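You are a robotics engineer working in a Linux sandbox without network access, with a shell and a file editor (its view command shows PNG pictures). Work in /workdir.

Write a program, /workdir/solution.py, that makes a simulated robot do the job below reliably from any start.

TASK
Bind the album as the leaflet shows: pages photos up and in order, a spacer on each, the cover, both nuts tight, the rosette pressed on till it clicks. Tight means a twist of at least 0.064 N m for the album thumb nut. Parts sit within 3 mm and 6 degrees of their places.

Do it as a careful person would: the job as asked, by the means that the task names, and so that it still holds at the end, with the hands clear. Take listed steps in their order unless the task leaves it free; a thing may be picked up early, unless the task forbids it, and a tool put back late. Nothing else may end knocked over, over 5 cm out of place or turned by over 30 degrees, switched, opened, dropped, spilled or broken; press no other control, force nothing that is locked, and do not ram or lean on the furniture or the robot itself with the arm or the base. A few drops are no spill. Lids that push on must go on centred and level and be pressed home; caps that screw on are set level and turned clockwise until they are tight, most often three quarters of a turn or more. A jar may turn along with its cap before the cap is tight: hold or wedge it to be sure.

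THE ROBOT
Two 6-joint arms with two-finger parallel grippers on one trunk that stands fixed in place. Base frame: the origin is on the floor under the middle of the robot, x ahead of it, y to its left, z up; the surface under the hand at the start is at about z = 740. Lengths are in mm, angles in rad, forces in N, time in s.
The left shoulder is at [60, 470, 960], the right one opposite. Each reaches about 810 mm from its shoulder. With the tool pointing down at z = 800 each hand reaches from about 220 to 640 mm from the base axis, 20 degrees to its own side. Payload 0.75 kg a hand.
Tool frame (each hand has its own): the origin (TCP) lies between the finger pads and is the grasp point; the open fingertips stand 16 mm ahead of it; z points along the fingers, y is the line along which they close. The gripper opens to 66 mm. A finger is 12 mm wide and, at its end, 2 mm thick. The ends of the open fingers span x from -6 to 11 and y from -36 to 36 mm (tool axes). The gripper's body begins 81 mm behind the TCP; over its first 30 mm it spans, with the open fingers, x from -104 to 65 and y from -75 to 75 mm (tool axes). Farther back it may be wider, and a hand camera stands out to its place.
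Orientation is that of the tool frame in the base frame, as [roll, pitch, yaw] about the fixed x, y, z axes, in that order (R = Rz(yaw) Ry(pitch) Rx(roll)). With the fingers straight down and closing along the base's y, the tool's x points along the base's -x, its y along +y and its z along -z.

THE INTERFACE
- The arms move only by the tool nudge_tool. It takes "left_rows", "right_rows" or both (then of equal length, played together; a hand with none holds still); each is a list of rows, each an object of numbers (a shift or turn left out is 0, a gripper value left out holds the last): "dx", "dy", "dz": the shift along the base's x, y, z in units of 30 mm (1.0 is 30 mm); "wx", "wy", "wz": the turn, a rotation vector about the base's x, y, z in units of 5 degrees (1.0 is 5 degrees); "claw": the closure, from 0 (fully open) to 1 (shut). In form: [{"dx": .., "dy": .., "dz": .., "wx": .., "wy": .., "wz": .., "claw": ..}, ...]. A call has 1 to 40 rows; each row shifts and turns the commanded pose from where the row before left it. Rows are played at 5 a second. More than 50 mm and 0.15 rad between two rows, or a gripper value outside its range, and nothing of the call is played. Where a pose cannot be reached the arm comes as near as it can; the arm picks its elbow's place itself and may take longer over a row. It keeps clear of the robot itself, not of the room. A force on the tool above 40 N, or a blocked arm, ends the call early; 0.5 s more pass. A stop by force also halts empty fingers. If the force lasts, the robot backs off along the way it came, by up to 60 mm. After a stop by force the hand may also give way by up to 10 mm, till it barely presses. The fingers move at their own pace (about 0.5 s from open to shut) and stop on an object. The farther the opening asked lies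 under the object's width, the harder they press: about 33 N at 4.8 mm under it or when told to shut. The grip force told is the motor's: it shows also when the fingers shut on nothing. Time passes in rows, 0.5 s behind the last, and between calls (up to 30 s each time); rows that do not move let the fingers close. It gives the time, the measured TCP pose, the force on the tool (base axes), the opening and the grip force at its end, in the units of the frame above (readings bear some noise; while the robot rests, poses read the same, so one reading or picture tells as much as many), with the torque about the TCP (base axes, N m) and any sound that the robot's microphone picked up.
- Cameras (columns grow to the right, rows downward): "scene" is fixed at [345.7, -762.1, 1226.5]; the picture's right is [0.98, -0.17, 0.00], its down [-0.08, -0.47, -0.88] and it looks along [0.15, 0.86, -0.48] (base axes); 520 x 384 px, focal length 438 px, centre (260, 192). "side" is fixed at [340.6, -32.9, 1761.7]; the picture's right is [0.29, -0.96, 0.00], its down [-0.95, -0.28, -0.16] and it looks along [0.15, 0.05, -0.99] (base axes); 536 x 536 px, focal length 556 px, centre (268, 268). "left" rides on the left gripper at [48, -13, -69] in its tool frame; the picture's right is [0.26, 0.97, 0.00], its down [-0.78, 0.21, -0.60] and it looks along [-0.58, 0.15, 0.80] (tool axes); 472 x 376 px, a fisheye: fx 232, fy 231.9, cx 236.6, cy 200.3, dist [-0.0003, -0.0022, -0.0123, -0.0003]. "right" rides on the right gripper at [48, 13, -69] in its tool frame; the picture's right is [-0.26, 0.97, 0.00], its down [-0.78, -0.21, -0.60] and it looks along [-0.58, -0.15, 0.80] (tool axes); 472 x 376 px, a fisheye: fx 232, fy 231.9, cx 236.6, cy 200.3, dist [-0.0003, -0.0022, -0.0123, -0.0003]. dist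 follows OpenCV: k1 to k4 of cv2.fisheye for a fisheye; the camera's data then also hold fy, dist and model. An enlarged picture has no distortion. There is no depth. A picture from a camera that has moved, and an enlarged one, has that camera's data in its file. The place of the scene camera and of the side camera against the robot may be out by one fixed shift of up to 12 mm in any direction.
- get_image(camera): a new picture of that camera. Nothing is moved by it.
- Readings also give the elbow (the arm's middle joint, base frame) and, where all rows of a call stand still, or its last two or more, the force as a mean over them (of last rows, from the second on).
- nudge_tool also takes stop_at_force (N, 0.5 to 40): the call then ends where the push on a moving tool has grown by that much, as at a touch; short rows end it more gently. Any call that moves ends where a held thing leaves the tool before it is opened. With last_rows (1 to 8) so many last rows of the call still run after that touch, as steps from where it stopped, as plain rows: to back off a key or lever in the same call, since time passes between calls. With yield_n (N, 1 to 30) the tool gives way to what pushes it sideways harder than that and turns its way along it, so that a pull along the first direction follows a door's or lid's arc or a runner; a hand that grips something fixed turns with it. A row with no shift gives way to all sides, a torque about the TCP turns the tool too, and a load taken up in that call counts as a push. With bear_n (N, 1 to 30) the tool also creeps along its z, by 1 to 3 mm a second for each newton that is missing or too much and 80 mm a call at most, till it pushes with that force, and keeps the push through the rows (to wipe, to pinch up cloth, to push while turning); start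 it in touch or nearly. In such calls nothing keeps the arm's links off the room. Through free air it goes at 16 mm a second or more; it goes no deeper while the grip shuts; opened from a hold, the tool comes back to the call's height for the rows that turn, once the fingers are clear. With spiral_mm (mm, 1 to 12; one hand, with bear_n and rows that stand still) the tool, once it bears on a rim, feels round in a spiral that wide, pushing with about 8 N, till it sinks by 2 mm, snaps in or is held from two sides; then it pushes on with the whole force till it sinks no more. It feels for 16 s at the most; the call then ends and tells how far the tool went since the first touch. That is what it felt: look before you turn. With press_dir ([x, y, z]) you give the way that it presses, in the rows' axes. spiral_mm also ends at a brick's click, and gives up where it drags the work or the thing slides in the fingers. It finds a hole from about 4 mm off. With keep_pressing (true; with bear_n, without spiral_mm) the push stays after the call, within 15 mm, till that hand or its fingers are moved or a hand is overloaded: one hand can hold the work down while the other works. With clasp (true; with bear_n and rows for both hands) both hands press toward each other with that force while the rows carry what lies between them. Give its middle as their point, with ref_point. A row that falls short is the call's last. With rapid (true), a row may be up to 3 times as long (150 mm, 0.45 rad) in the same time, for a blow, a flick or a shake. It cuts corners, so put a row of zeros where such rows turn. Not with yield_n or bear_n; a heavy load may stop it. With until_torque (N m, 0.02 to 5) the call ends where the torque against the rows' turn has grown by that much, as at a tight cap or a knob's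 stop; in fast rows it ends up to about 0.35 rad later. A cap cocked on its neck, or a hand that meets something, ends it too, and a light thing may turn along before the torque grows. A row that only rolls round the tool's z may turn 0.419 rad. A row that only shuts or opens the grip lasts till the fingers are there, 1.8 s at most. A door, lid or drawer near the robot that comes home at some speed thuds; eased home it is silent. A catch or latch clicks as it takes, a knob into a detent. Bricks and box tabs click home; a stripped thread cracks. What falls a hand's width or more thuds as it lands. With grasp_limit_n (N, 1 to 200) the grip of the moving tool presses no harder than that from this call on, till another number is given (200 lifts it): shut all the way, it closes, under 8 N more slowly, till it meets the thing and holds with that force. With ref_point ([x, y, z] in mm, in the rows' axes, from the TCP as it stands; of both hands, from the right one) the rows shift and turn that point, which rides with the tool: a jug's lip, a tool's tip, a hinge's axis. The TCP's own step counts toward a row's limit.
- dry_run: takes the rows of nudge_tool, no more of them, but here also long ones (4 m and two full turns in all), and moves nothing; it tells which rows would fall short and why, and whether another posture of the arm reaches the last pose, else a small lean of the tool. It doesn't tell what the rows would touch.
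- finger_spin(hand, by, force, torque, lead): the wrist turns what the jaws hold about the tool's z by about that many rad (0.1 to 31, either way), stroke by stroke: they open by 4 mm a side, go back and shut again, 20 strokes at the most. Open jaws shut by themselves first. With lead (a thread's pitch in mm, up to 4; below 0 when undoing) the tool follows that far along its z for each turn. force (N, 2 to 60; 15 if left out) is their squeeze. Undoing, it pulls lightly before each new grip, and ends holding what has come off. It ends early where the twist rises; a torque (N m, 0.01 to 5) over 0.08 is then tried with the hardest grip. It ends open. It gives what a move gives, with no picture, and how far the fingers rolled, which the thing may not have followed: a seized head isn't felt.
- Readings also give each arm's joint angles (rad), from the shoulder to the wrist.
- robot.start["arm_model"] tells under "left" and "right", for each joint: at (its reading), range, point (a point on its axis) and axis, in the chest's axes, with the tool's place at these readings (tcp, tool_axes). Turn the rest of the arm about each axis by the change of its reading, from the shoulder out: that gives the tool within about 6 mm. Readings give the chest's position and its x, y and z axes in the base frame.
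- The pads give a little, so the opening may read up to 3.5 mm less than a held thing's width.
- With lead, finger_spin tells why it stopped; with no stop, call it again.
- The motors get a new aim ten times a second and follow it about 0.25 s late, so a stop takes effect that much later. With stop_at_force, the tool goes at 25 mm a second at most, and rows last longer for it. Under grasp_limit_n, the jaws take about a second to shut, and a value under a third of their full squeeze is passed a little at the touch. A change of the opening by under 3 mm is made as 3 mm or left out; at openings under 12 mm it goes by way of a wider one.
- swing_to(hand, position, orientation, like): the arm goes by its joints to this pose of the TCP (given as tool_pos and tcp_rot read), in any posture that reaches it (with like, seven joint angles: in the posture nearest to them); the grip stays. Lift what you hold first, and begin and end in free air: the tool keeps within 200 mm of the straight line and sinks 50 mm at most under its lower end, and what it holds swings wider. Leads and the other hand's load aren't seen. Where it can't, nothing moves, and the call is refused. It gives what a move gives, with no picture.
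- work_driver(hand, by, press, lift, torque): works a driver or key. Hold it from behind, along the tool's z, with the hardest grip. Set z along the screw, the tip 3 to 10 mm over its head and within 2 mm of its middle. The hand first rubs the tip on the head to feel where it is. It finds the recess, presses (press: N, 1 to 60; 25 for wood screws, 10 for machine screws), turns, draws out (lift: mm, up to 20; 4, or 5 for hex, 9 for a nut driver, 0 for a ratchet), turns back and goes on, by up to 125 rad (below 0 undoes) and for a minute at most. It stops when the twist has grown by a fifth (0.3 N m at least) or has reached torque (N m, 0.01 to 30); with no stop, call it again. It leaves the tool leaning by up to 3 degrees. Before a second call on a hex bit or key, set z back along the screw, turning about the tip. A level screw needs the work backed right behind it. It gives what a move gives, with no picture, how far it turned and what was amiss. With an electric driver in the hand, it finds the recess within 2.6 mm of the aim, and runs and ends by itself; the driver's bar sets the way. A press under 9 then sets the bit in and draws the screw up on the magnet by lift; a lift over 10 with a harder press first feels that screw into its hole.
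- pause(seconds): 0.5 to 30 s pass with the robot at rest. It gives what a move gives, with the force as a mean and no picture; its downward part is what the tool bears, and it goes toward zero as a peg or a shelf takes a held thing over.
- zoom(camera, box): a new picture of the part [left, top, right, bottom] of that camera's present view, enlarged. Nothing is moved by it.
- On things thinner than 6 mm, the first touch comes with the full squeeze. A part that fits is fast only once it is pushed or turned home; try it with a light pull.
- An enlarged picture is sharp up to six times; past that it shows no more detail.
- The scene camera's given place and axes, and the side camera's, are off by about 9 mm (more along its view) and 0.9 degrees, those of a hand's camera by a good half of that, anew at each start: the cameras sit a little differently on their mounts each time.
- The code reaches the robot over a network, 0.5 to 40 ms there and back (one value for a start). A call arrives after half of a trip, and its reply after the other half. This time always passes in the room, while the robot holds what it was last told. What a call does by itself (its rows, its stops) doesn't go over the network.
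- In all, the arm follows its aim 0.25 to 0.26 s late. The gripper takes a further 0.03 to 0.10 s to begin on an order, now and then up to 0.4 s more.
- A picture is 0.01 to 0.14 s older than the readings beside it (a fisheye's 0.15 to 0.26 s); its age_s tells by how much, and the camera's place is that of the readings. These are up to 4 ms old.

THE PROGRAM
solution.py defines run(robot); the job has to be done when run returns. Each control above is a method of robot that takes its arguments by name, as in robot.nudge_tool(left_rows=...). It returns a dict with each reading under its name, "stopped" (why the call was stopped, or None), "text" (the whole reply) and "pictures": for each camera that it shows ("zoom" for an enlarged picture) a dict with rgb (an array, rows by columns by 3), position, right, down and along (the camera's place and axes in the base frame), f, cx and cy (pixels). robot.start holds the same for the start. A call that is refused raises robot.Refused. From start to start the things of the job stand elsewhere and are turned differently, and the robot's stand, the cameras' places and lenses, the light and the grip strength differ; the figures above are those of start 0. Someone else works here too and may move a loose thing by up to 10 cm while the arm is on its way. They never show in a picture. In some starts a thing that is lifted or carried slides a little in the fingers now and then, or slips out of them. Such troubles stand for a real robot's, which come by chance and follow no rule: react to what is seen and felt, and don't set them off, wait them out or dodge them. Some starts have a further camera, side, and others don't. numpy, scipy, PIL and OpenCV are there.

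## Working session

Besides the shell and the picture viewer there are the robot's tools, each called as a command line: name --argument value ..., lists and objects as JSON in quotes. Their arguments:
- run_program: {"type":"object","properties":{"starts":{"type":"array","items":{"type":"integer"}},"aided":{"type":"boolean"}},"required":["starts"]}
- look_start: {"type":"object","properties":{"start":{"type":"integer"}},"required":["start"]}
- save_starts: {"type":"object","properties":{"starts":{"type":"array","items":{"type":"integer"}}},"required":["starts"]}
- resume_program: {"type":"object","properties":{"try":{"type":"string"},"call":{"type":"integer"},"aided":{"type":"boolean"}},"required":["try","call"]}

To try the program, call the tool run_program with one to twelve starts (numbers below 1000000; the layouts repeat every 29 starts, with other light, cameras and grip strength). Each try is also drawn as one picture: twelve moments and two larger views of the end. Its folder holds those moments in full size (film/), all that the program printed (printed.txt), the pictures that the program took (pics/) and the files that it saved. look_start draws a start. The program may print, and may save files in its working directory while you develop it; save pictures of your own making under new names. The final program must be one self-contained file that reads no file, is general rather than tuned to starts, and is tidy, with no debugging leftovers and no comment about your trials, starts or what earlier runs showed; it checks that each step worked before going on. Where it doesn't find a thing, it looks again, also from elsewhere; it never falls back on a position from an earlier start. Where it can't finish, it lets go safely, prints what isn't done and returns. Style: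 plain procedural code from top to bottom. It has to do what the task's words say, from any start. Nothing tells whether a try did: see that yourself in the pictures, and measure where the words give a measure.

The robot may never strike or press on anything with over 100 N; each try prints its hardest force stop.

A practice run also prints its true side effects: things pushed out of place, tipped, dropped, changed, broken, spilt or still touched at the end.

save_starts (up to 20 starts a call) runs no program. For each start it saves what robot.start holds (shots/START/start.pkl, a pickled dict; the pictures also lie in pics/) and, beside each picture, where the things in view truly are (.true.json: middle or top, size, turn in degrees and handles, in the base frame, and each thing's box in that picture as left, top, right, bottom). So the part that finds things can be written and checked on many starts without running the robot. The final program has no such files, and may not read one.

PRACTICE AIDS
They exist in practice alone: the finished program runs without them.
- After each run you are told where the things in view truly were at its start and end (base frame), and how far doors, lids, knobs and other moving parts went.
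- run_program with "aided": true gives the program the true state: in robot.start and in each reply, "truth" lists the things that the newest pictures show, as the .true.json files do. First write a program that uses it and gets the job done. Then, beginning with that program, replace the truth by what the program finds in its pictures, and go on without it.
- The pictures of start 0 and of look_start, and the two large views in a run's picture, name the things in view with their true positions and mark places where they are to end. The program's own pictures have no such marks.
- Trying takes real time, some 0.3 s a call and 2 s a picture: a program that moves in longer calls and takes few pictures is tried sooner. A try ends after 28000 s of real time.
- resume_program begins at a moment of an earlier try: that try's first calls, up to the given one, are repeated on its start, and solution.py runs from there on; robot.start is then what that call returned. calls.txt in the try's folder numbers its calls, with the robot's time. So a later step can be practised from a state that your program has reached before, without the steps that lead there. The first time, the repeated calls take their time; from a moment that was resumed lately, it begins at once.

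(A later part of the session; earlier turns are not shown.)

run_program --starts '[16,6,8,27,1,13,3,11]' --aided true

```text
start 16: the program ran to its end; ended at 1631 s after 646 calls; force stops 0; side effects: none; picture: runs/033_start16/film.png
truly, at the start (base frame, mm): red album page middle [685.0, 245.0, 755.0], turned -90.0 degrees; spacer strip middle [530.0, -150.0, 754.0], turned -90.0 degrees; cream album page middle [530.0, 155.0, 755.0], turned -90.0 degrees; spacer strip middle [530.0, -198.0, 754.0], turned -90.0 degrees; green album page middle [530.0, 335.0, 755.0], turned -90.0 degrees; spacer strip middle [530.0, -246.0, 754.0], turned -90.0 degrees; pink album page middle [685.0, 155.0, 755.0], turned -90.0 degrees; spacer strip middle [530.0, -294.0, 754.0], turned -90.0 degrees; blue album page middle [530.0, 245.0, 755.0], turned -90.0 degrees; spacer strip middle [530.0, -342.0, 754.0], turned -90.0 degrees; album front cover middle [685.0, -155.0, 757.0], turned -90.0 degrees; album thumb nut middle [503.0, -85.0, 752.0], turned 79.0 degrees; album thumb nut middle [463.0, -76.0, 752.0], turned -26.0 degrees; red rosette middle [669.0, -337.0, 752.0], turned -17.0 degrees; album back cover middle [555.0, 0.0, 765.0], turned -90.0 degrees; brown project board middle [610.0, 0.0, 746.0], turned -90.0 degrees
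truly, at the end (base frame, mm): red album page middle [552.0, -9.0, 756.0], turned -95.0 degrees; spacer strip middle [556.0, 29.0, 761.0], turned -97.0 degrees; cream album page middle [554.0, 9.0, 768.0], turned -96.0 degrees; spacer strip middle [557.0, 29.0, 766.0], turned -96.0 degrees; green album page middle [555.0, 8.0, 774.0], turned -96.0 degrees; spacer strip middle [556.0, 29.0, 771.0], turned -97.0 degrees; pink album page middle [562.0, 26.0, 798.0], turned -97.0 degrees; spacer strip middle [532.0, -295.0, 754.0], turned -90.0 degrees; blue album page middle [531.0, 244.0, 755.0], turned -90.0 degrees; spacer strip middle [532.0, -343.0, 754.0], turned -90.0 degrees; album front cover middle [554.0, 9.0, 762.0], turned -97.0 degrees; album thumb nut middle [504.0, -86.0, 752.0], turned 79.0 degrees; album thumb nut middle [464.0, -77.0, 752.0], turned -26.0 degrees; red rosette middle [671.0, -338.0, 752.0], turned -17.0 degrees; album back cover middle [554.0, 8.0, 770.0], turned -97.0 degrees; grey basket middle [610.0, -600.0, 780.0], turned -180.0 degrees
15.5  -3.6  -2.6] 9.7
  plan pink page 5.2 right (39, -34, 0) 3.0 None
  sight pink page 0 
  found pink page 0.39 0.6 [-52.6  43.1   6.7] 4.0 False
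  found pink page 0.42 0.64 [-51.5  37.4  26.5] 1.0 False
  found pink page 0.48 0.6 [-50.9  29.7  43.2] 1.0 False
  found pink page 0.55 0.61 [-55.   37.7   3.4] -7.0 False
  found pink page 0.55 0.61 [-55.   37.8   3.1] -7.0 False
  found pink page 0.56 0.72 [-52.7  31.2  22.9] -5.0 False
  found pink page 0.62 0.7 [-53.5  28.7  32.1] -7.0 False
  found pink page 0.36 0.52 [-34.7 -45.2   2.9] 176.0 False
  found pink page 0.37 0.48 [-82.6  74.5   5. ] -126.0 False
  found pink page 0.35 0.47 [-87.   71.3  21.6] -126.0 False
  found pink page 0.35 0.42 [40.8 38.2  2.9] 61.0 False
  found pink page 0.36 0.44 [-19.2  82.2  23. ] 177.0 False
  found pink page 0.36 0.44 [-20.   73.7  31.5] 174.0 False
Stopped: not found: pink page
Not done: pink page, spacer, blue page, spacer, front cover, nut, nut, rosette
calls 646 real 2565 03:34 04:17 
............................................................................................................................................................................................................................................................................................................................................................................................................................................................................................................................................................................................................................................................................................................................................................................................................................................................................................................................................................................................................................................................................................................................................................................................................................................................................................................................................................................................................................................................................................................................................................

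start 6: the program ran to its end; ended at 1660 s after 663 calls; force stops 0; side effects: none; picture: runs/033_start6/film.png
truly, at the start (base frame, mm): red album page middle [635.0, 295.0, 755.0], turned -90.0 degrees; spacer strip middle [480.0, -100.0, 754.0], turned -90.0 degrees; cream album page middle [480.0, 205.0, 755.0], turned -90.0 degrees; spacer strip middle [480.0, -148.0, 754.0], turned -90.0 degrees; green album page middle [480.0, 385.0, 755.0], turned -90.0 degrees; spacer strip middle [480.0, -196.0, 754.0], turned -90.0 degrees; pink album page middle [635.0, 205.0, 755.0], turned -90.0 degrees; spacer strip middle [480.0, -244.0, 754.0], turned -90.0 degrees; blue album page middle [480.0, 295.0, 755.0], turned -90.0 degrees; spacer strip middle [480.0, -292.0, 754.0], turned -90.0 degrees; album front cover middle [635.0, -105.0, 757.0], turned -90.0 degrees; album thumb nut middle [571.0, -181.0, 752.0], turned -81.0 degrees; album thumb nut middle [554.0, -358.0, 746.0], turned -99.0 degrees; red rosette middle [729.0, -190.0, 750.0], turned -102.0 degrees; album back cover middle [505.0, 50.0, 765.0], turned -90.0 degrees; brown project board middle [560.0, 50.0, 746.0], turned -90.0 degrees
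truly, at the end (base frame, mm): red album page middle [504.0, 51.0, 751.0], turned -90.0 degrees; spacer strip middle [504.0, 71.0, 752.0], turned -90.0 degrees; cream album page middle [504.0, 51.0, 756.0], turned -90.0 degrees; spacer strip middle [504.0, 71.0, 757.0], turned -90.0 degrees; green album page middle [504.0, 51.0, 761.0], turned -90.0 degrees; spacer strip middle [504.0, 71.0, 762.0], turned -90.0 degrees; pink album page middle [504.0, 51.0, 766.0], turned -90.0 degrees; spacer strip middle [504.0, 71.0, 767.0], turned -90.0 degrees; blue album page middle [504.0, 51.0, 771.0], turned -90.0 degrees; spacer strip middle [504.0, 71.0, 772.0], turned -90.0 degrees; album front cover middle [504.0, 51.0, 778.0], turned -90.0 degrees; album thumb nut middle [543.0, 71.0, 785.0], turned 71.0 degrees; album thumb nut middle [463.0, 71.0, 783.0], turned 1.0 degrees; red rosette middle [729.0, -190.0, 749.0], turned -103.0 degrees; album back cover middle [503.0, 51.0, 765.0], turned -90.0 degrees; grey basket middle [560.0, -550.0, 780.0], turned 180.0 degrees
17.1  turn 34.0 0.2 1614.9 [543  70 785] 71 0 | [463  71 783] 0 0 | [503  51 765] -91 0 |
   shut [ 1. -2. -2.] 17.1  turn 34.0 0.2 1620.6 [543  70 785] 71 0 | [463  71 783] 0 0 | [503  51 765] -91 0 |
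   shut [ 2. -1. -2.] 17.1  turn 35.0 0.22 1628.2 [543  71 785] 71 0 | [463  71 783] 0 0 | [502  51 765] -91 0 |
   shut [ 1. -1. -2.] 17.1   [call 646 nudge_tool] stopped in row 4 (right hand): the torque grew by the amount asked; the commanded pose is now the measured one
  turn 4.0 0.05 1632.7 [543  71 785] 71 1 | [463  72 783] 1 1 | [503  51 765] -90 1 |
  nut 1.0 [ 0.3  0.1 -0.2  1.   0.6 -0. ] 29.3 6.36 [543  71 785] 71 0 | [463  71 783] 1 0 | [503  51 765] -90 0 |
   shut [ 0. -1. -4.] 17.1  feel [ 0.04  0.1   0.15  0.1   0.11  0.03  0.03 -0.01] [543  71 785] 71 0 | [463  71 783] 1 0 | [503  51 765] -91 0 |
CHECKPOINT screw_on nut call 659 real 4349
  plan rosette inf right (0, 0, 0) 0.0 None
Stopped: the rosette is out of reach
Not done: rosette
calls 663 real 4357 03:34 04:47 
............................................................................................................................................................................................................................................................................................................................................................................................................................................................................................................................................................................................................................................................................................................................................................................................................................................................................................................................................................................................................................................................................................................................................................................................................................................................................................................................................................................................................................................................................................................................................................

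start 8: the program ran to its end; ended at 1125 s after 530 calls; force stops 0; side effects: none; picture: runs/033_start8/film.png
truly, at the start (base frame, mm): red album page middle [635.0, 345.0, 755.0], turned -90.0 degrees; spacer strip middle [480.0, -50.0, 754.0], turned -90.0 degrees; cream album page middle [480.0, 255.0, 755.0], turned -90.0 degrees; spacer strip middle [480.0, -98.0, 754.0], turned -90.0 degrees; green album page middle [480.0, 435.0, 755.0], turned -90.0 degrees; spacer strip middle [480.0, -146.0, 754.0], turned -90.0 degrees; pink album page middle [635.0, 255.0, 755.0], turned -90.0 degrees; spacer strip middle [480.0, -194.0, 754.0], turned -90.0 degrees; blue album page middle [480.0, 345.0, 755.0], turned -90.0 degrees; spacer strip middle [480.0, -242.0, 754.0], turned -90.0 degrees; album front cover middle [635.0, -55.0, 757.0], turned -90.0 degrees; album thumb nut middle [368.0, 44.0, 746.0], turned 112.0 degrees; album thumb nut middle [586.0, -332.0, 746.0], turned -149.0 degrees; red rosette middle [711.0, -163.0, 752.0], turned 45.0 degrees; album back cover middle [505.0, 100.0, 765.0], turned -90.0 degrees; brown project board middle [560.0, 100.0, 746.0], turned -90.0 degrees
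truly, at the end (base frame, mm): red album page middle [506.0, 100.0, 751.0], turned -90.0 degrees; spacer strip middle [506.0, 120.0, 752.0], turned -90.0 degrees; cream album page middle [512.0, 51.0, 752.0], turned 97.0 degrees; spacer strip middle [480.0, -98.0, 754.0], turned -90.0 degrees; green album page middle [480.0, 435.0, 755.0], turned -90.0 degrees; spacer strip middle [480.0, -146.0, 754.0], turned -90.0 degrees; pink album page middle [635.0, 255.0, 755.0], turned -90.0 degrees; spacer strip middle [480.0, -194.0, 754.0], turned -90.0 degrees; blue album page middle [480.0, 345.0, 755.0], turned -90.0 degrees; spacer strip middle [480.0, -242.0, 754.0], turned -90.0 degrees; album front cover middle [635.0, -55.0, 757.0], turned -90.0 degrees; album thumb nut middle [368.0, 44.0, 746.0], turned 112.0 degrees; album thumb nut middle [586.0, -332.0, 746.0], turned -149.0 degrees; red rosette middle [711.0, -163.0, 752.0], turned 45.0 degrees; album back cover middle [506.0, 99.0, 765.0], turned -90.0 degrees; brown project board middle [560.0, 100.0, 746.0], turned -90.0 degrees
13.   0.4] 55.0
  in True [  0.7  -3.1   3.4   6.9  -0.3 -14.7]
  hold 0.82 [ 0.9 -0.2 -0.6  1.1 -2.6 -0.8] 55.0
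  above [ 1.  -0.4  6.8 -1.1  0.6 -1.9]
  hold 0.85 [ -0.2  -0.3  -1.8  -7.8  59.4 -11.9] 55.0
  hold 0.83 [-0.1 -0.  -0.3  2.9 12.7 -0.6] 55.0
  in False [ 1.4 -1.2  2.4  1.9 -0.1 -4.2]
  hold 0.69 [-1.2  0.1  0.7  4.6 -3.5  1.9] 55.0
  above [1.2 0.2 6.6 1.1 3.1 2.1]
  hold 0.87 [ 1.2 -0.1 -0.8 -2.3 10.5 -1.8] 55.0
  hold 0.84 [-0.1  0.1 -1.2  6.5 57.8 -2.6] 55.0
  in True [  1.4  -3.2   1.   10.   43.3 -20.7]
  hold 0.85 [-0.1 -0.1 -0.2  0.9 -5.3  1.6] 55.0
  above [ 1.9  0.2  7.1  0.9 -0.5 -0.1]
  hold 0.86 [ 0.  -0.  -0.1  0.2 -0.5  0.1] 55.0
  hold 0.82 [ 0.   0.1 -0.1  1.9 17.8 -0.7] 55.0
  in False [ 1.9 -1.5  2.9  0.4  4.6 -3.6]
  release [ 1.1 -0.2  3.2 -4.5 -8.   6.2]
Stopped: the cream page could not be threaded
Not done: cream page, spacer, green page, spacer, pink page, spacer, blue page, spacer, front cover, nut, nut, rosette
calls 530 real 1525 03:34 04:00 
............................................................................................................................................................................................................................................................................................................................................................................................................................................................................................................................................................................................................................................................................................................................................................................................................................................................................................................................................................................................................................................................................................................................................................................................................................................................................................................................................................................................................................................................................................................................................................

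start 27: the program ran to its end; ended at 1979 s after 730 calls; force stops 0; side effects: none; picture: runs/033_start27/film.png
truly, at the start (base frame, mm): red album page middle [635.0, 295.0, 755.0], turned -90.0 degrees; spacer strip middle [480.0, -100.0, 754.0], turned -90.0 degrees; cream album page middle [480.0, 205.0, 755.0], turned -90.0 degrees; spacer strip middle [480.0, -148.0, 754.0], turned -90.0 degrees; green album page middle [480.0, 385.0, 755.0], turned -90.0 degrees; spacer strip middle [480.0, -196.0, 754.0], turned -90.0 degrees; pink album page middle [635.0, 205.0, 755.0], turned -90.0 degrees; spacer strip middle [480.0, -244.0, 754.0], turned -90.0 degrees; blue album page middle [480.0, 295.0, 755.0], turned -90.0 degrees; spacer strip middle [480.0, -292.0, 754.0], turned -90.0 degrees; album front cover middle [635.0, -105.0, 757.0], turned -90.0 degrees; album thumb nut middle [435.0, -371.0, 746.0], turned -177.0 degrees; album thumb nut middle [392.0, -288.0, 748.0], turned 143.0 degrees; red rosette middle [633.0, -298.0, 752.0], turned -24.0 degrees; album back cover middle [505.0, 50.0, 765.0], turned -90.0 degrees; brown project board middle [560.0, 50.0, 746.0], turned -90.0 degrees
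truly, at the end (base frame, mm): red album page middle [505.0, 50.0, 751.0], turned -91.0 degrees; spacer strip middle [505.0, 70.0, 752.0], turned -91.0 degrees; cream album page middle [505.0, 51.0, 756.0], turned -90.0 degrees; spacer strip middle [505.0, 71.0, 757.0], turned -90.0 degrees; green album page middle [505.0, 51.0, 761.0], turned -90.0 degrees; spacer strip middle [505.0, 71.0, 762.0], turned -90.0 degrees; pink album page middle [505.0, 51.0, 766.0], turned -90.0 degrees; spacer strip middle [505.0, 71.0, 767.0], turned -90.0 degrees; blue album page middle [505.0, 51.0, 771.0], turned -90.0 degrees; spacer strip middle [505.0, 71.0, 772.0], turned -91.0 degrees; album front cover middle [505.0, 51.0, 778.0], turned -90.0 degrees; album thumb nut middle [545.0, 71.0, 783.0], turned -107.0 degrees; album thumb nut middle [465.0, 71.0, 783.0], turned -122.0 degrees; red rosette middle [505.0, 42.0, 783.0], turned 12.0 degrees; album back cover middle [504.0, 51.0, 765.0], turned -90.0 degrees; grey basket middle [560.0, -550.0, 780.0], turned -180.0 degrees
1. -1.  0.] 17.1  feel [0.03 0.09 0.07 0.11 0.23 0.2  0.18 0.21] [544  70 783] -107 0 | [464  71 783] -122 0 | [504  51 765] -90 0 |
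CHECKPOINT screw_on nut call 699 real 4667
  plan rosette 0.3 right (31, 0, 0) -0.0 None
  sight rosette 0.99 [-0.4  0.3  1.5  5.7 -3.7  0. ]
  pick rosette [ 0.7  0.2  1.5  4.  -7.4 -1.4] [-0.6  0.3  0.6  1.4 -1.   2.6] 29.0
  hold 0.92 [ 1.7  1.3  0.1  0.3 -0.4  0. ] 29.0
  stud 0.85 [0.6 0.4 5. ]
  above [ 0.5 -1.6  4.9 -4.8 -1.8 -2.7]
  hold 0.86 [ 0.1 -0.6  0.1 -2.5 -0.8  0. ] 29.0
  hold 0.85 [-0.1 -0.   0.1 -3.2 -1.5  0. ] 29.0
  in False [-0.1 -0.2 -5.7 -4.8  0.7  1.3]
  touch [ 0.9  1.   2.2  6.4 -1.9  3.7]
   [call 721 nudge_tool] heard: snap
  press 8 [0.4, -0.7, 7.7] [ 0.3  0.2  0.6 15.7 13.7 -5.1] [545  71 783] -107 0 | [465  71 783] -122 0 | [505  42 782] 12 0 | [504  51 765] -90 0 |
  sight rosette 0.99 [ -0.1  -0.4   2.7 -17.1 -10.2   0. ]
CHECKPOINT press_on rosette call 726 real 4750
The album is bound.
calls 730 real 4755 03:34 04:53 
............................................................................................................................................................................................................................................................................................................................................................................................................................................................................................................................................................................................................................................................................................................................................................................................................................................................................................................................................................................................................................................................................................................................................................................................................................................................................................................................................................................................................................................................................................................................................................

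start 1: the program ran to its end; ended at 1827 s after 757 calls; force stops 0; side effects: none; picture: runs/033_start1/film.png
truly, at the start (base frame, mm): red album page middle [635.0, 295.0, 755.0], turned -90.0 degrees; spacer strip middle [480.0, -100.0, 754.0], turned -90.0 degrees; cream album page middle [480.0, 205.0, 755.0], turned -90.0 degrees; spacer strip middle [480.0, -148.0, 754.0], turned -90.0 degrees; green album page middle [480.0, 385.0, 755.0], turned -90.0 degrees; spacer strip middle [480.0, -196.0, 754.0], turned -90.0 degrees; pink album page middle [635.0, 205.0, 755.0], turned -90.0 degrees; spacer strip middle [480.0, -244.0, 754.0], turned -90.0 degrees; blue album page middle [480.0, 295.0, 755.0], turned -90.0 degrees; spacer strip middle [480.0, -292.0, 754.0], turned -90.0 degrees; album front cover middle [635.0, -105.0, 757.0], turned -90.0 degrees; album thumb nut middle [445.0, -41.0, 752.0], turned -41.0 degrees; album thumb nut middle [428.0, -348.0, 746.0], turned -21.0 degrees; red rosette middle [690.0, -222.0, 752.0], turned -56.0 degrees; album back cover middle [505.0, 50.0, 765.0], turned -90.0 degrees; brown project board middle [560.0, 50.0, 746.0], turned -90.0 degrees
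truly, at the end (base frame, mm): red album page middle [504.0, 52.0, 751.0], turned -90.0 degrees; spacer strip middle [504.0, 72.0, 752.0], turned -90.0 degrees; cream album page middle [504.0, 52.0, 756.0], turned -90.0 degrees; spacer strip middle [504.0, 72.0, 757.0], turned -90.0 degrees; green album page middle [504.0, 52.0, 761.0], turned -90.0 degrees; spacer strip middle [504.0, 72.0, 762.0], turned -90.0 degrees; pink album page middle [504.0, 52.0, 766.0], turned -90.0 degrees; spacer strip middle [504.0, 72.0, 767.0], turned -90.0 degrees; blue album page middle [504.0, 52.0, 771.0], turned -90.0 degrees; spacer strip middle [503.0, 72.0, 772.0], turned -90.0 degrees; album front cover middle [502.0, 52.0, 778.0], turned -90.0 degrees; album thumb nut middle [543.0, 72.0, 783.0], turned 4.0 degrees; album thumb nut middle [463.0, 72.0, 783.0], turned 91.0 degrees; red rosette middle [502.0, 43.0, 783.0], turned -46.0 degrees; album back cover middle [503.0, 52.0, 765.0], turned -90.0 degrees; brown project board middle [558.0, 52.0, 746.0], turned -90.0 degrees
 2.8 -0.5 -2.2] 28.5
  hold 0.97 [ 1.6  0.2  0.   0.2 -2.8  0. ] 28.5
  stud 0.86 [ 1.2 -1.   5. ]
  above [-0.6 -1.8  4.2 -3.5  2.6  1.4]
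  hold 0.98 [ 0.  -0.  -0.  -0.5 -3.9  0. ] 28.5
  hold 0.97 [-0.1 -0.1 -0.  -5.8  2.1  0. ] 28.5
  in False [ 1.8  1.9 -1.1  1.9 -6.8 -4.1]
  above [ 0.2 -2.3  5.  -4.1  3.3 -5.4]
  hold 0.97 [ 0.1  0.1  0.  -0.4 -3.   0. ] 28.5
  hold 0.95 [ 0.   0.   0.  -0.4 -3.   0. ] 28.5
  in False [ 0.2  1.5 -3.7  8.1 -4.5  3.7]
  touch [ 0.1  1.6  2.9  5.3 -5.6  2. ]
  press 8 [-0.2, -0.8, 8.9] [ -0.7   0.7   1.2  19.7  19.4 -10.3] [543  72 783] 4 0 | [463  72 783] 91 0 | [503  43 782] -46 2 | [503  52 765] -90 0 |
   [call 748 nudge_tool] heard: snap
  press 13 [5.3, 4.4, 14.0] [ -1.    0.7   1.2  28.6  30.4 -16.3] [543  72 783] 4 0 | [463  72 783] 91 0 | [502  43 782] -46 0 | [503  52 765] -90 0 |
  sight rosette 0.99 [ -1.7   0.7   1.9  -3.9 -28.7  -0. ]
CHECKPOINT press_on rosette call 753 real 6923
The album is bound.
calls 757 real 6927 03:34 05:29 
............................................................................................................................................................................................................................................................................................................................................................................................................................................................................................................................................................................................................................................................................................................................................................................................................................................................................................................................................................................................................................................................................................................................................................................................................................................................................................................................................................................................................................................................................................................................................................

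start 13: the program ran to its end; ended at 1700 s after 822 calls; force stops 0; side effects: none; picture: runs/033_start13/film.png
truly, at the start (base frame, mm): red album page middle [635.0, 195.0, 755.0], turned -90.0 degrees; spacer strip middle [480.0, -200.0, 754.0], turned -90.0 degrees; cream album page middle [480.0, 105.0, 755.0], turned -90.0 degrees; spacer strip middle [480.0, -248.0, 754.0], turned -90.0 degrees; green album page middle [480.0, 285.0, 755.0], turned -90.0 degrees; spacer strip middle [480.0, -296.0, 754.0], turned -90.0 degrees; pink album page middle [635.0, 105.0, 755.0], turned -90.0 degrees; spacer strip middle [480.0, -344.0, 754.0], turned -90.0 degrees; blue album page middle [480.0, 195.0, 755.0], turned -90.0 degrees; spacer strip middle [480.0, -392.0, 754.0], turned -90.0 degrees; album front cover middle [635.0, -205.0, 757.0], turned -90.0 degrees; album thumb nut middle [410.0, -440.0, 746.0], turned -148.0 degrees; album thumb nut middle [449.0, -111.0, 752.0], turned -70.0 degrees; red rosette middle [670.0, -361.0, 752.0], turned 165.0 degrees; album back cover middle [505.0, -50.0, 765.0], turned -90.0 degrees; brown project board middle [560.0, -50.0, 746.0], turned -90.0 degrees
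truly, at the end (base frame, mm): red album page middle [497.0, -44.0, 751.0], turned -91.0 degrees; spacer strip middle [497.0, -24.0, 752.0], turned -91.0 degrees; cream album page middle [497.0, -44.0, 756.0], turned -91.0 degrees; spacer strip middle [497.0, -24.0, 757.0], turned -91.0 degrees; green album page middle [497.0, -44.0, 761.0], turned -91.0 degrees; spacer strip middle [497.0, -24.0, 762.0], turned -91.0 degrees; pink album page middle [497.0, -44.0, 766.0], turned -91.0 degrees; spacer strip middle [497.0, -24.0, 767.0], turned -91.0 degrees; blue album page middle [497.0, -44.0, 771.0], turned -90.0 degrees; spacer strip middle [497.0, -24.0, 772.0], turned -90.0 degrees; album front cover middle [497.0, -44.0, 778.0], turned -91.0 degrees; album thumb nut middle [410.0, -440.0, 746.0], turned -148.0 degrees; album thumb nut middle [538.0, -25.0, 783.0], turned -46.0 degrees; red rosette middle [664.0, -356.0, 752.0], turned 165.0 degrees; album back cover middle [498.0, -44.0, 765.0], turned -90.0 degrees; brown project board middle [553.0, -44.0, 746.0], turned -90.0 degrees
  0.17  0.08] [538 -25 783] -46 0 | [498 -45 765] -90 0 |
  turn 50.0 0.14 1630.3 [538 -25 783] -46 0 | [498 -45 765] -91 0 |
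   shut [ 1. -1.  1.] 17.0  feel [-0.1  -0.05 -0.06 -0.02  0.09  0.02  0.11  0.14] [538 -25 783] -46 0 | [498 -45 765] -90 0 |
  turn 51.0 0.2 1645.2 [538 -25 783] -46 0 | [498 -45 765] -91 0 |
   shut [ 3. -1.  1.] 17.0  feel [-0.13 -0.04 -0.02 -0.05  0.03  0.02  0.02  0.05] [538 -25 783] -46 0 | [498 -44 765] -90 0 |
  turn 50.0 0.16 1660.6 [538 -25 783] -46 0 | [498 -44 765] -90 0 |
   shut [ 1. -1.  1.] 17.0  feel [-0.11 -0.05  0.04  0.03  0.08 -0.01  0.04  0.  ] [538 -25 783] -46 0 | [498 -44 765] -90 0 |
  turn 51.0 0.1 1675.5 [538 -25 783] -46 0 | [498 -44 765] -90 0 |
   shut [ 2. -1.  1.] 17.0  feel [-0.01 -0.05 -0.06  0.04  0.06  0.05  0.14 -0.  ] [538 -25 783] -46 0 | [498 -44 765] -90 0 |
  turn 50.0 0.15 1690.4 [538 -25 783] -46 0 | [498 -44 765] -90 0 |
Stopped: a nut does not get tight
Not done: nut, nut, rosette
calls 822 real 5992 03:34 05:14 
............................................................................................................................................................................................................................................................................................................................................................................................................................................................................................................................................................................................................................................................................................................................................................................................................................................................................................................................................................................................................................................................................................................................................................................................................................................................................................................................................................................................................................................................................................................................................................

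start 3: the program ran to its end; ended at 1886 s after 813 calls; force stops 0; side effects: none; picture: runs/033_start3/film.png
truly, at the start (base frame, mm): red album page middle [635.0, 245.0, 755.0], turned -90.0 degrees; spacer strip middle [480.0, -150.0, 754.0], turned -90.0 degrees; cream album page middle [480.0, 155.0, 755.0], turned -90.0 degrees; spacer strip middle [480.0, -198.0, 754.0], turned -90.0 degrees; green album page middle [480.0, 335.0, 755.0], turned -90.0 degrees; spacer strip middle [480.0, -246.0, 754.0], turned -90.0 degrees; pink album page middle [635.0, 155.0, 755.0], turned -90.0 degrees; spacer strip middle [480.0, -294.0, 754.0], turned -90.0 degrees; blue album page middle [480.0, 245.0, 755.0], turned -90.0 degrees; spacer strip middle [480.0, -342.0, 754.0], turned -90.0 degrees; album front cover middle [635.0, -155.0, 757.0], turned -90.0 degrees; album thumb nut middle [598.0, -347.0, 752.0], turned 124.0 degrees; album thumb nut middle [332.0, -427.0, 746.0], turned -164.0 degrees; red rosette middle [698.0, -246.0, 752.0], turned 28.0 degrees; album back cover middle [505.0, 0.0, 765.0], turned -90.0 degrees; brown project board middle [560.0, 0.0, 746.0], turned -90.0 degrees
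truly, at the end (base frame, mm): red album page middle [495.0, 0.0, 751.0], turned -90.0 degrees; spacer strip middle [495.0, 20.0, 752.0], turned -90.0 degrees; cream album page middle [495.0, 0.0, 756.0], turned -90.0 degrees; spacer strip middle [495.0, 20.0, 757.0], turned -90.0 degrees; green album page middle [495.0, 0.0, 761.0], turned -90.0 degrees; spacer strip middle [495.0, 20.0, 762.0], turned -90.0 degrees; pink album page middle [495.0, 0.0, 766.0], turned -90.0 degrees; spacer strip middle [495.0, 20.0, 767.0], turned -90.0 degrees; blue album page middle [495.0, 0.0, 771.0], turned -90.0 degrees; spacer strip middle [494.0, 20.0, 772.0], turned -90.0 degrees; album front cover middle [494.0, 0.0, 778.0], turned -90.0 degrees; album thumb nut middle [535.0, 20.0, 783.0], turned -138.0 degrees; album thumb nut middle [332.0, -427.0, 746.0], turned -164.0 degrees; red rosette middle [690.0, -246.0, 752.0], turned 28.0 degrees; album back cover middle [494.0, 0.0, 765.0], turned -90.0 degrees; brown project board middle [549.0, 0.0, 746.0], turned -90.0 degrees
 left (25, 0, 0) -90.0 None
  sight nut 0.32 [-13.5 -13.9   1.2   4.   -0.5   0. ]
  found nut 0.55 0.3 [-156.8 -153.6   -0.9] 0.0 False
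  found nut 0.47 0.28 [157.8 -61.6  -0.1] -0.0 False
  found nut 0.45 0.34 [157.6 -85.4   0. ] -0.0 False
  found nut 0.65 0.7 [10.8 30.6  1.4] -0.0 False
  found nut 0.59 0 [ 155.8 -376.4    0. ] 0.0 False
  found nut 0.92 1.0 [-8.3 31.   4.7] -0.0 False
  plan nut 32.8 left (25, 0, 0) -90.0 None
  sight nut 0.3 [-13.  -14.    1.2   1.5  -1.5   0. ]
  found nut 0.54 0.28 [-157.2 -159.4   -0.4] 0.0 False
  found nut 0.48 0.39 [-156.3 -198.6    0. ] 0.0 False
  found nut 0.67 0.7 [10.8 31.1  1.1] -0.0 False
  found nut 0.47 0 [ 155.3 -376.6    0. ] 0.0 False
  found nut 0.91 1.0 [-8.7 30.8  4.9] -0.0 False
  plan nut 33.5 left (25, 0, 0) -90.0 None
  sight nut 0.32 [-12.8 -13.4   1.1   2.7   0.4   0. ]
  found nut 0.51 0.28 [-157.2 -161.2   -0.4] 0.0 False
Stopped: the nut could not be picked up
Not done: nut, rosette
calls 813 real 4684 03:34 04:52 
............................................................................................................................................................................................................................................................................................................................................................................................................................................................................................................................................................................................................................................................................................................................................................................................................................................................................................................................................................................................................................................................................................................................................................................................................................................................................................................................................................................................................................................................................................................................................................

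start 11: the program ran to its end; ended at 1838 s after 700 calls; force stops 0; side effects: none; picture: runs/033_start11/film.png
truly, at the start (base frame, mm): red album page middle [635.0, 345.0, 755.0], turned -90.0 degrees; spacer strip middle [480.0, -50.0, 754.0], turned -90.0 degrees; cream album page middle [480.0, 255.0, 755.0], turned -90.0 degrees; spacer strip middle [480.0, -98.0, 754.0], turned -90.0 degrees; green album page middle [480.0, 435.0, 755.0], turned -90.0 degrees; spacer strip middle [480.0, -146.0, 754.0], turned -90.0 degrees; pink album page middle [635.0, 255.0, 755.0], turned -90.0 degrees; spacer strip middle [480.0, -194.0, 754.0], turned -90.0 degrees; blue album page middle [480.0, 345.0, 755.0], turned -90.0 degrees; spacer strip middle [480.0, -242.0, 754.0], turned -90.0 degrees; album front cover middle [635.0, -55.0, 757.0], turned -90.0 degrees; album thumb nut middle [502.0, -15.0, 752.0], turned 169.0 degrees; album thumb nut middle [438.0, -297.0, 746.0], turned -133.0 degrees; red rosette middle [716.0, -170.0, 752.0], turned -31.0 degrees; album back cover middle [505.0, 100.0, 765.0], turned -90.0 degrees; brown project board middle [560.0, 100.0, 746.0], turned -90.0 degrees
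truly, at the end (base frame, mm): red album page middle [500.0, 102.0, 751.0], turned -90.0 degrees; spacer strip middle [500.0, 122.0, 752.0], turned -90.0 degrees; cream album page middle [500.0, 102.0, 756.0], turned -90.0 degrees; spacer strip middle [500.0, 122.0, 757.0], turned -90.0 degrees; green album page middle [500.0, 102.0, 761.0], turned -90.0 degrees; spacer strip middle [500.0, 122.0, 762.0], turned -90.0 degrees; pink album page middle [500.0, 102.0, 766.0], turned -90.0 degrees; spacer strip middle [500.0, 122.0, 767.0], turned -90.0 degrees; blue album page middle [500.0, 102.0, 771.0], turned -90.0 degrees; spacer strip middle [500.0, 122.0, 772.0], turned -90.0 degrees; album front cover middle [500.0, 101.0, 778.0], turned -90.0 degrees; album thumb nut middle [541.0, 121.0, 783.0], turned -116.0 degrees; album thumb nut middle [461.0, 121.0, 783.0], turned -8.0 degrees; red rosette middle [500.0, 92.0, 783.0], turned -2.0 degrees; album back cover middle [501.0, 101.0, 765.0], turned -90.0 degrees; brown project board middle [556.0, 102.0, 746.0], turned -90.0 degrees
ette 0.42 0.49 [-33.   15.7  17.9] 0.0 False
  found rosette 0.42 0.48 [-38.9  17.3  29.7] -0.0 False
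  found rosette 0.37 0.98 [-39.2  -5.2   7.9] 0.0 False
  plan rosette 36.8 left (31, 0, 0) 0.0 None
  sight rosette 0.99 [ -1.9   1.5   0.1 -10.9   4.4   0. ]
  pick rosette [  0.2   0.6  -1.1 -10.9  -7.8  -6.1] [ 0.   1.  -1.3 -7.9 -6.7 -7.4] 29.7
  hold 0.97 [ 0.5  0.9 -0.  -7.   1.7 -0. ] 29.7
  stud 0.83 [ 0.2 -1.4  5. ]
  above [ 0.4  1.1  5.8  1.3 -0.5  4.5]
  hold 0.95 [-0.  -0.1 -0.  -5.7  3.1 -0. ] 29.7
  hold 0.97 [-0.  -0.1 -0.  -6.2  3.7 -0. ] 29.7
  in False [-0.2  0.4 -6.3 -4.7  6.1  3.1]
  touch [ 0.2 -0.7  1.7  4.6 -4.  -5.4]
   [call 691 nudge_tool] heard: snap
  press 8 [5.0, -5.0, 9.1] [ -0.9   0.1   0.2 -26.6  20.5  26. ] [541 121 783] -116 0 | [461 121 783] -8 0 | [500  92 782] -2 0 | [501 101 765] -90 0 |
  sight rosette 0.98 [ -1.2  -0.4   2.2  26.2 -11.9  -0. ]
CHECKPOINT press_on rosette call 696 real 4389
The album is bound.
calls 700 real 4394 03:34 04:47 
............................................................................................................................................................................................................................................................................................................................................................................................................................................................................................................................................................................................................................................................................................................................................................................................................................................................................................................................................................................................................................................................................................................................................................................................................................................................................................................................................................................................................................................................................................................................................................
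```

```bash
cd /workdir
cat > st.py <<'E'
import re,sys,glob,numpy as np
ent={True:[],False:[]};down=[]
for f in sorted(glob.glob('runs/%s_*/printed.txt'%sys.argv[1])):
    L=open(f,errors='ignore').read().splitlines();out='';name=''
    for i,l in enumerate(L):
        if l.startswith('  plan'): name=l.split()[1]
        if name in('nut','rosette'): continue
        if l.startswith('  in '):
            nxt=[m for m in L[i+1:i+4] if not m.startswith(('  hold','   [call'))]
            ok=bool(nxt) and nxt[0].startswith('  down')
            sw='True' in l; out+=('S' if sw else 'P') if ok else ('s' if sw else 'p'); ent[sw].append(ok)
        if l.startswith('  down'): out+='d' 
        if l.startswith('  rub'): out+='R'
        if l.startswith('  pick'): out+='^'
        if l.startswith('CHECKPOINT stack'): out+=' '
    print(f.split('/')[1],out)
print({k:(len(v),np.mean(v)) for k,v in ent.items() if v})
E
python3 st.py 033
```

```text
033_start1 ^Pd ^^Sd ^Pd ^^pPd ^pSd ^^Sd ^Pd ^^Sd ^SdR ^^Sd ^Sd 
033_start11 ^Sd ^Pd ^pSd ^^Sd ^Pd ^^Sd ^Sd ^^Sd ^pSdR ^^Sd ^^Sd 
033_start13 ^Pd ^Sd ^Sd ^pSd ^Sd ^Sd ^Sd ^Pd ^PdR ^SdR ^Sd 
033_start16 ^PdddRRR^ssspspp^SdRR ^^Pd ^SddRRR^Pd ^^Pd ^PdR ^Pd ^PdddRRR^^^^^spps^
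033_start27 ^Pd ^^pppsspp^pSd ^Pd ^^Pd ^Pd ^^Sd ^Sd ^^Sd ^PdRRR^SdR ^^Sd ^Sd 
033_start3 ^Pd ^Sd ^sd ^Pd ^Sd ^Sd ^Sd ^PdRR ^Sd ^Sd ^pSd 
033_start6 ^Pd ^^Sd ^Sd ^^Sd ^^Sd ^^Pd ^Sd ^^Sd ^SdR ^^Sd ^Pd 
033_start8 ^Sd ^Pd ^^^sssppss^ppsppss^pppppss^pspsppp^pssspsp
{True: (74, np.float64(0.6621621621621622)), False: (64, np.float64(0.4375))}
```

```bash
cd /workdir; grep -av "^\.\.\.\|^  hold\|^  above" runs/033_start16/printed.txt | sed -n '1,75p' | cut -c1-150
```

```text
mount right [ 0.43  2.23 -2.98 -0.01 -0.01  0.  ] 91 92 0.07711537722667326
board right 329 0.2220517122188615 [-603.59   -2.28 -746.73    0.      0.     -0.02    0.     -0.     -0.      0.04   -0.02    0.01    0.95    0.01   
rim [1.3  2.79 4.6 ]
mount left [ 2.11 -0.84 -1.77  0.    0.   -0.01] 91 92 0.046762003608243854
board left 338 0.30084076229700446 [-608.35   -9.   -747.36   -0.      0.      0.05    0.     -0.     -0.01    0.04   -0.06    0.02    0.89   -0.02   
rim [3.41 5.5  7.41]
  locate left 195 0.81 0.17 [  7.1   2.3   0.4 -10.3  -7.3  -6.2]
  found red page 0.6 0.99 [ 78.7 247.2   0.6] 1.0 False
  found cream page 0.61 1.0 [-82.4 156.8  10.3] -0.0 False
  found green page 0.91 1.0 [-81.4 334.9   8.5] 0.0 False
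  found blue page 0.9 1.0 [-83.  245.8  10.7] 0.0 False
  found back cover 0.48 0.69 [-66.2   1.7   0.1] -2.0 False
  found pink page 0.78 1.0 [ 73.7 156.1   9.4] -0.0 False
  found back cover 0.48 1.0 [-54.2  -0.6  -0.4] -0.0 False
  found spacer 0.92 0.99 [ -79.7 -343.2    6. ] 1.0 False
  found spacer 0.86 0.98 [ -79.8 -198.1    6.5] 0.0 False
  found spacer 0.83 0.98 [ -80.2 -149.9    6.7] 0.0 False
  found spacer 0.82 0.98 [ -79.5 -295.     5.9] 0.0 False
  found spacer 0.76 0.98 [ -79.6 -246.5    6.1] 0.0 False
  found nut 0.94 1.0 [-146.8  -75.9   -1.3] -0.0 False
  found nut 0.86 1.0 [-106.8  -84.9   -1. ] 0.0 False
  found rosette 0.53 0.54 [  28.6 -132.6   -1.2] -0.0 False
  found front cover 0.47 0.59 [  50.  -154.2    5.6] -1.0 False
  found front cover 0.85 1.0 [  74.2 -156.5    8.3] 1.0 False
  found rosette 0.69 1.0 [  59.3 -337.     0.1] -0.0 False
  sight back cover 1.0 [-0.8  0.7 -0.4  5.7 -4.3  6.1]
CHECKPOINT prepare call 44 real 103
  plan red page 5.3 left (36, -34, 0) 1.0 None
  sight red page 0.75 [  1.1  -4.7   1.8   2.7  -1.  -16.9]
  pick red page [-0.7  0.5 -1.3 13.1 19.6  5.5] [-0.5 -0.3 -1.2  7.8 18.9  5. ] 55.1
  in False [ 0.1  1.  -5.1  5.9 -2.6 -2.8]
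  down [29.5  4. ] [  0.4  -3.4  29.1   2.5  -7.9 -12.1]
  down [29.2  2.9] [-0.3 -2.7 29.1 -2.1 -4.6 -6.3]
  down [29.4  2.7] [-0.2 -2.4 29.   4.9 -5.7 -6.8]
  release [-1.3 -0.2 -3.8  7.2  4.7 -0.2]
  posts 0.86 0.0 [[40.2, 20.2], [-45.0, 15.0]]
  seated 0.82 0.0 1.7 1.0 [ 0.9 -0.1  1.3 -1.  11.8 17.8]
  rub [ 3.1  4.  -1.7 -1.1 -0.6  3.2]
  posts 0.81 0.0 [[39.8, 20.6], [-45.0, 15.0]]
  seated 0.81 0.0 1.2 3.7 [ 0.2 -1.8  1.1 -4.9  4.7 45.6]
  rub [ 4.8  4.7 -0.9 -6.3 -3.   8.5]
  posts 0.7 0.02 [[40.4, 20.2], [-35.0, 15.0]]
  seated 0.82 0.0 1.0 1.5 [ 1.1 -0.4  1.1 -4.1  0.7 24.5]
  rub [ 3.6  3.8 -1.1 -9.4 -6.2  9.3]
  posts 0.64 0.0 [[40.6, 20.8], [-35.0, 15.0]]
  seated 0.96 0.0 1.7 2.4 [ -0.6   1.7   1.7  -6.    4.4 -17.7]
  found red page 0.61 0.95 [  73.9 -151.5    8.2] 0.0 False
  plan red page 18.2 right (39, -34, 0) 0.0 None
  sight red page 0.94 [ 0.5 -3.4  2.6  7.6 27.3 -1.1]
  pick red page [-0.   0.4  0.5  6.8 -7.   1.8] [-0.4  0.6  0.2  6.  -6.2  3.5] 57.0
  in True [ 0.3  1.1 -0.7  7.5 25.8  0.1]
  in True [-1.1  1.   0.1  6.8 15.9 -3.1]
  in True [ 3.6  1.9  2.4 16.1 18.9  2.1]
  in False [ 3.3 -0.   1.6 17.9 22.7  0.4]
  in True [ 0.2  2.3 -1.3  9.5 20.4  3.8]
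  in False [ 1.   0.   2.2 15.1 15.7 -5.8]
  in False [ 0.3  1.3 -0.8 12.2 17.2  1.1]
  release [-0.1 -1.   3.4  0.   1.8 -0.8]
  plan red page 7.7 right (39, -34, 0) 0.0 None
  sight red page 0.95 [-0.5  0.  -0.3  8.3 22.1 13.6]
  pick red page [ 0.7 -0.9 -0.4  4.5 -2.7 -6.2] [-0.3 -1.2 -1.2  0.1  3.5 -1.9] 57.0
  in True [ -1.    1.   -7.4   0.4 -24.2   2.3]
  down [24.2  1.4] [-0.6 -0.9 23.8 -0.2 -8.8  6. ]
  release [  0.6   0.9   7.8  11.5 -11.2   6.9]
  posts 0.73 -0.0 [[40.2, 20.4], [-45.0, 15.0]]
  seated 0.97 0.63 2.9 3.2 [  3.1   1.    2.5  -1.7 -11.8  22.3]
  rub [  2.9  -0.3   3.   -9.1 -15.    1.4]
  posts 0.7 0.0 [[40.0, 19.8], [-45.0, 15.0]]
  seated 0.91 0.62 24.8 9.4 [  4.3  -4.6  16.4 -10.7 212.1 106.6]
  rub [  2.5   0.2   2.5 -10.6 -10.4   1.3]
  posts 0.61 -0.0 [[40.2, 19.2], [-45.0, 15.0]]
  seated 0.83 0.61 1.6 1.6 [  1.7  -0.1   1.1   1.  -12.5   6.4]
CHECKPOINT stack_up red page call 214 real 730
  plan spacer 9.3 right (31, 0, 0) 0.0 (array([-232.,  -36.,   -6.]), np.float64(0.0))
  sight spacer 0.97 [ -0.    0.    0.1   0.6 -12.4  -2.2]
```

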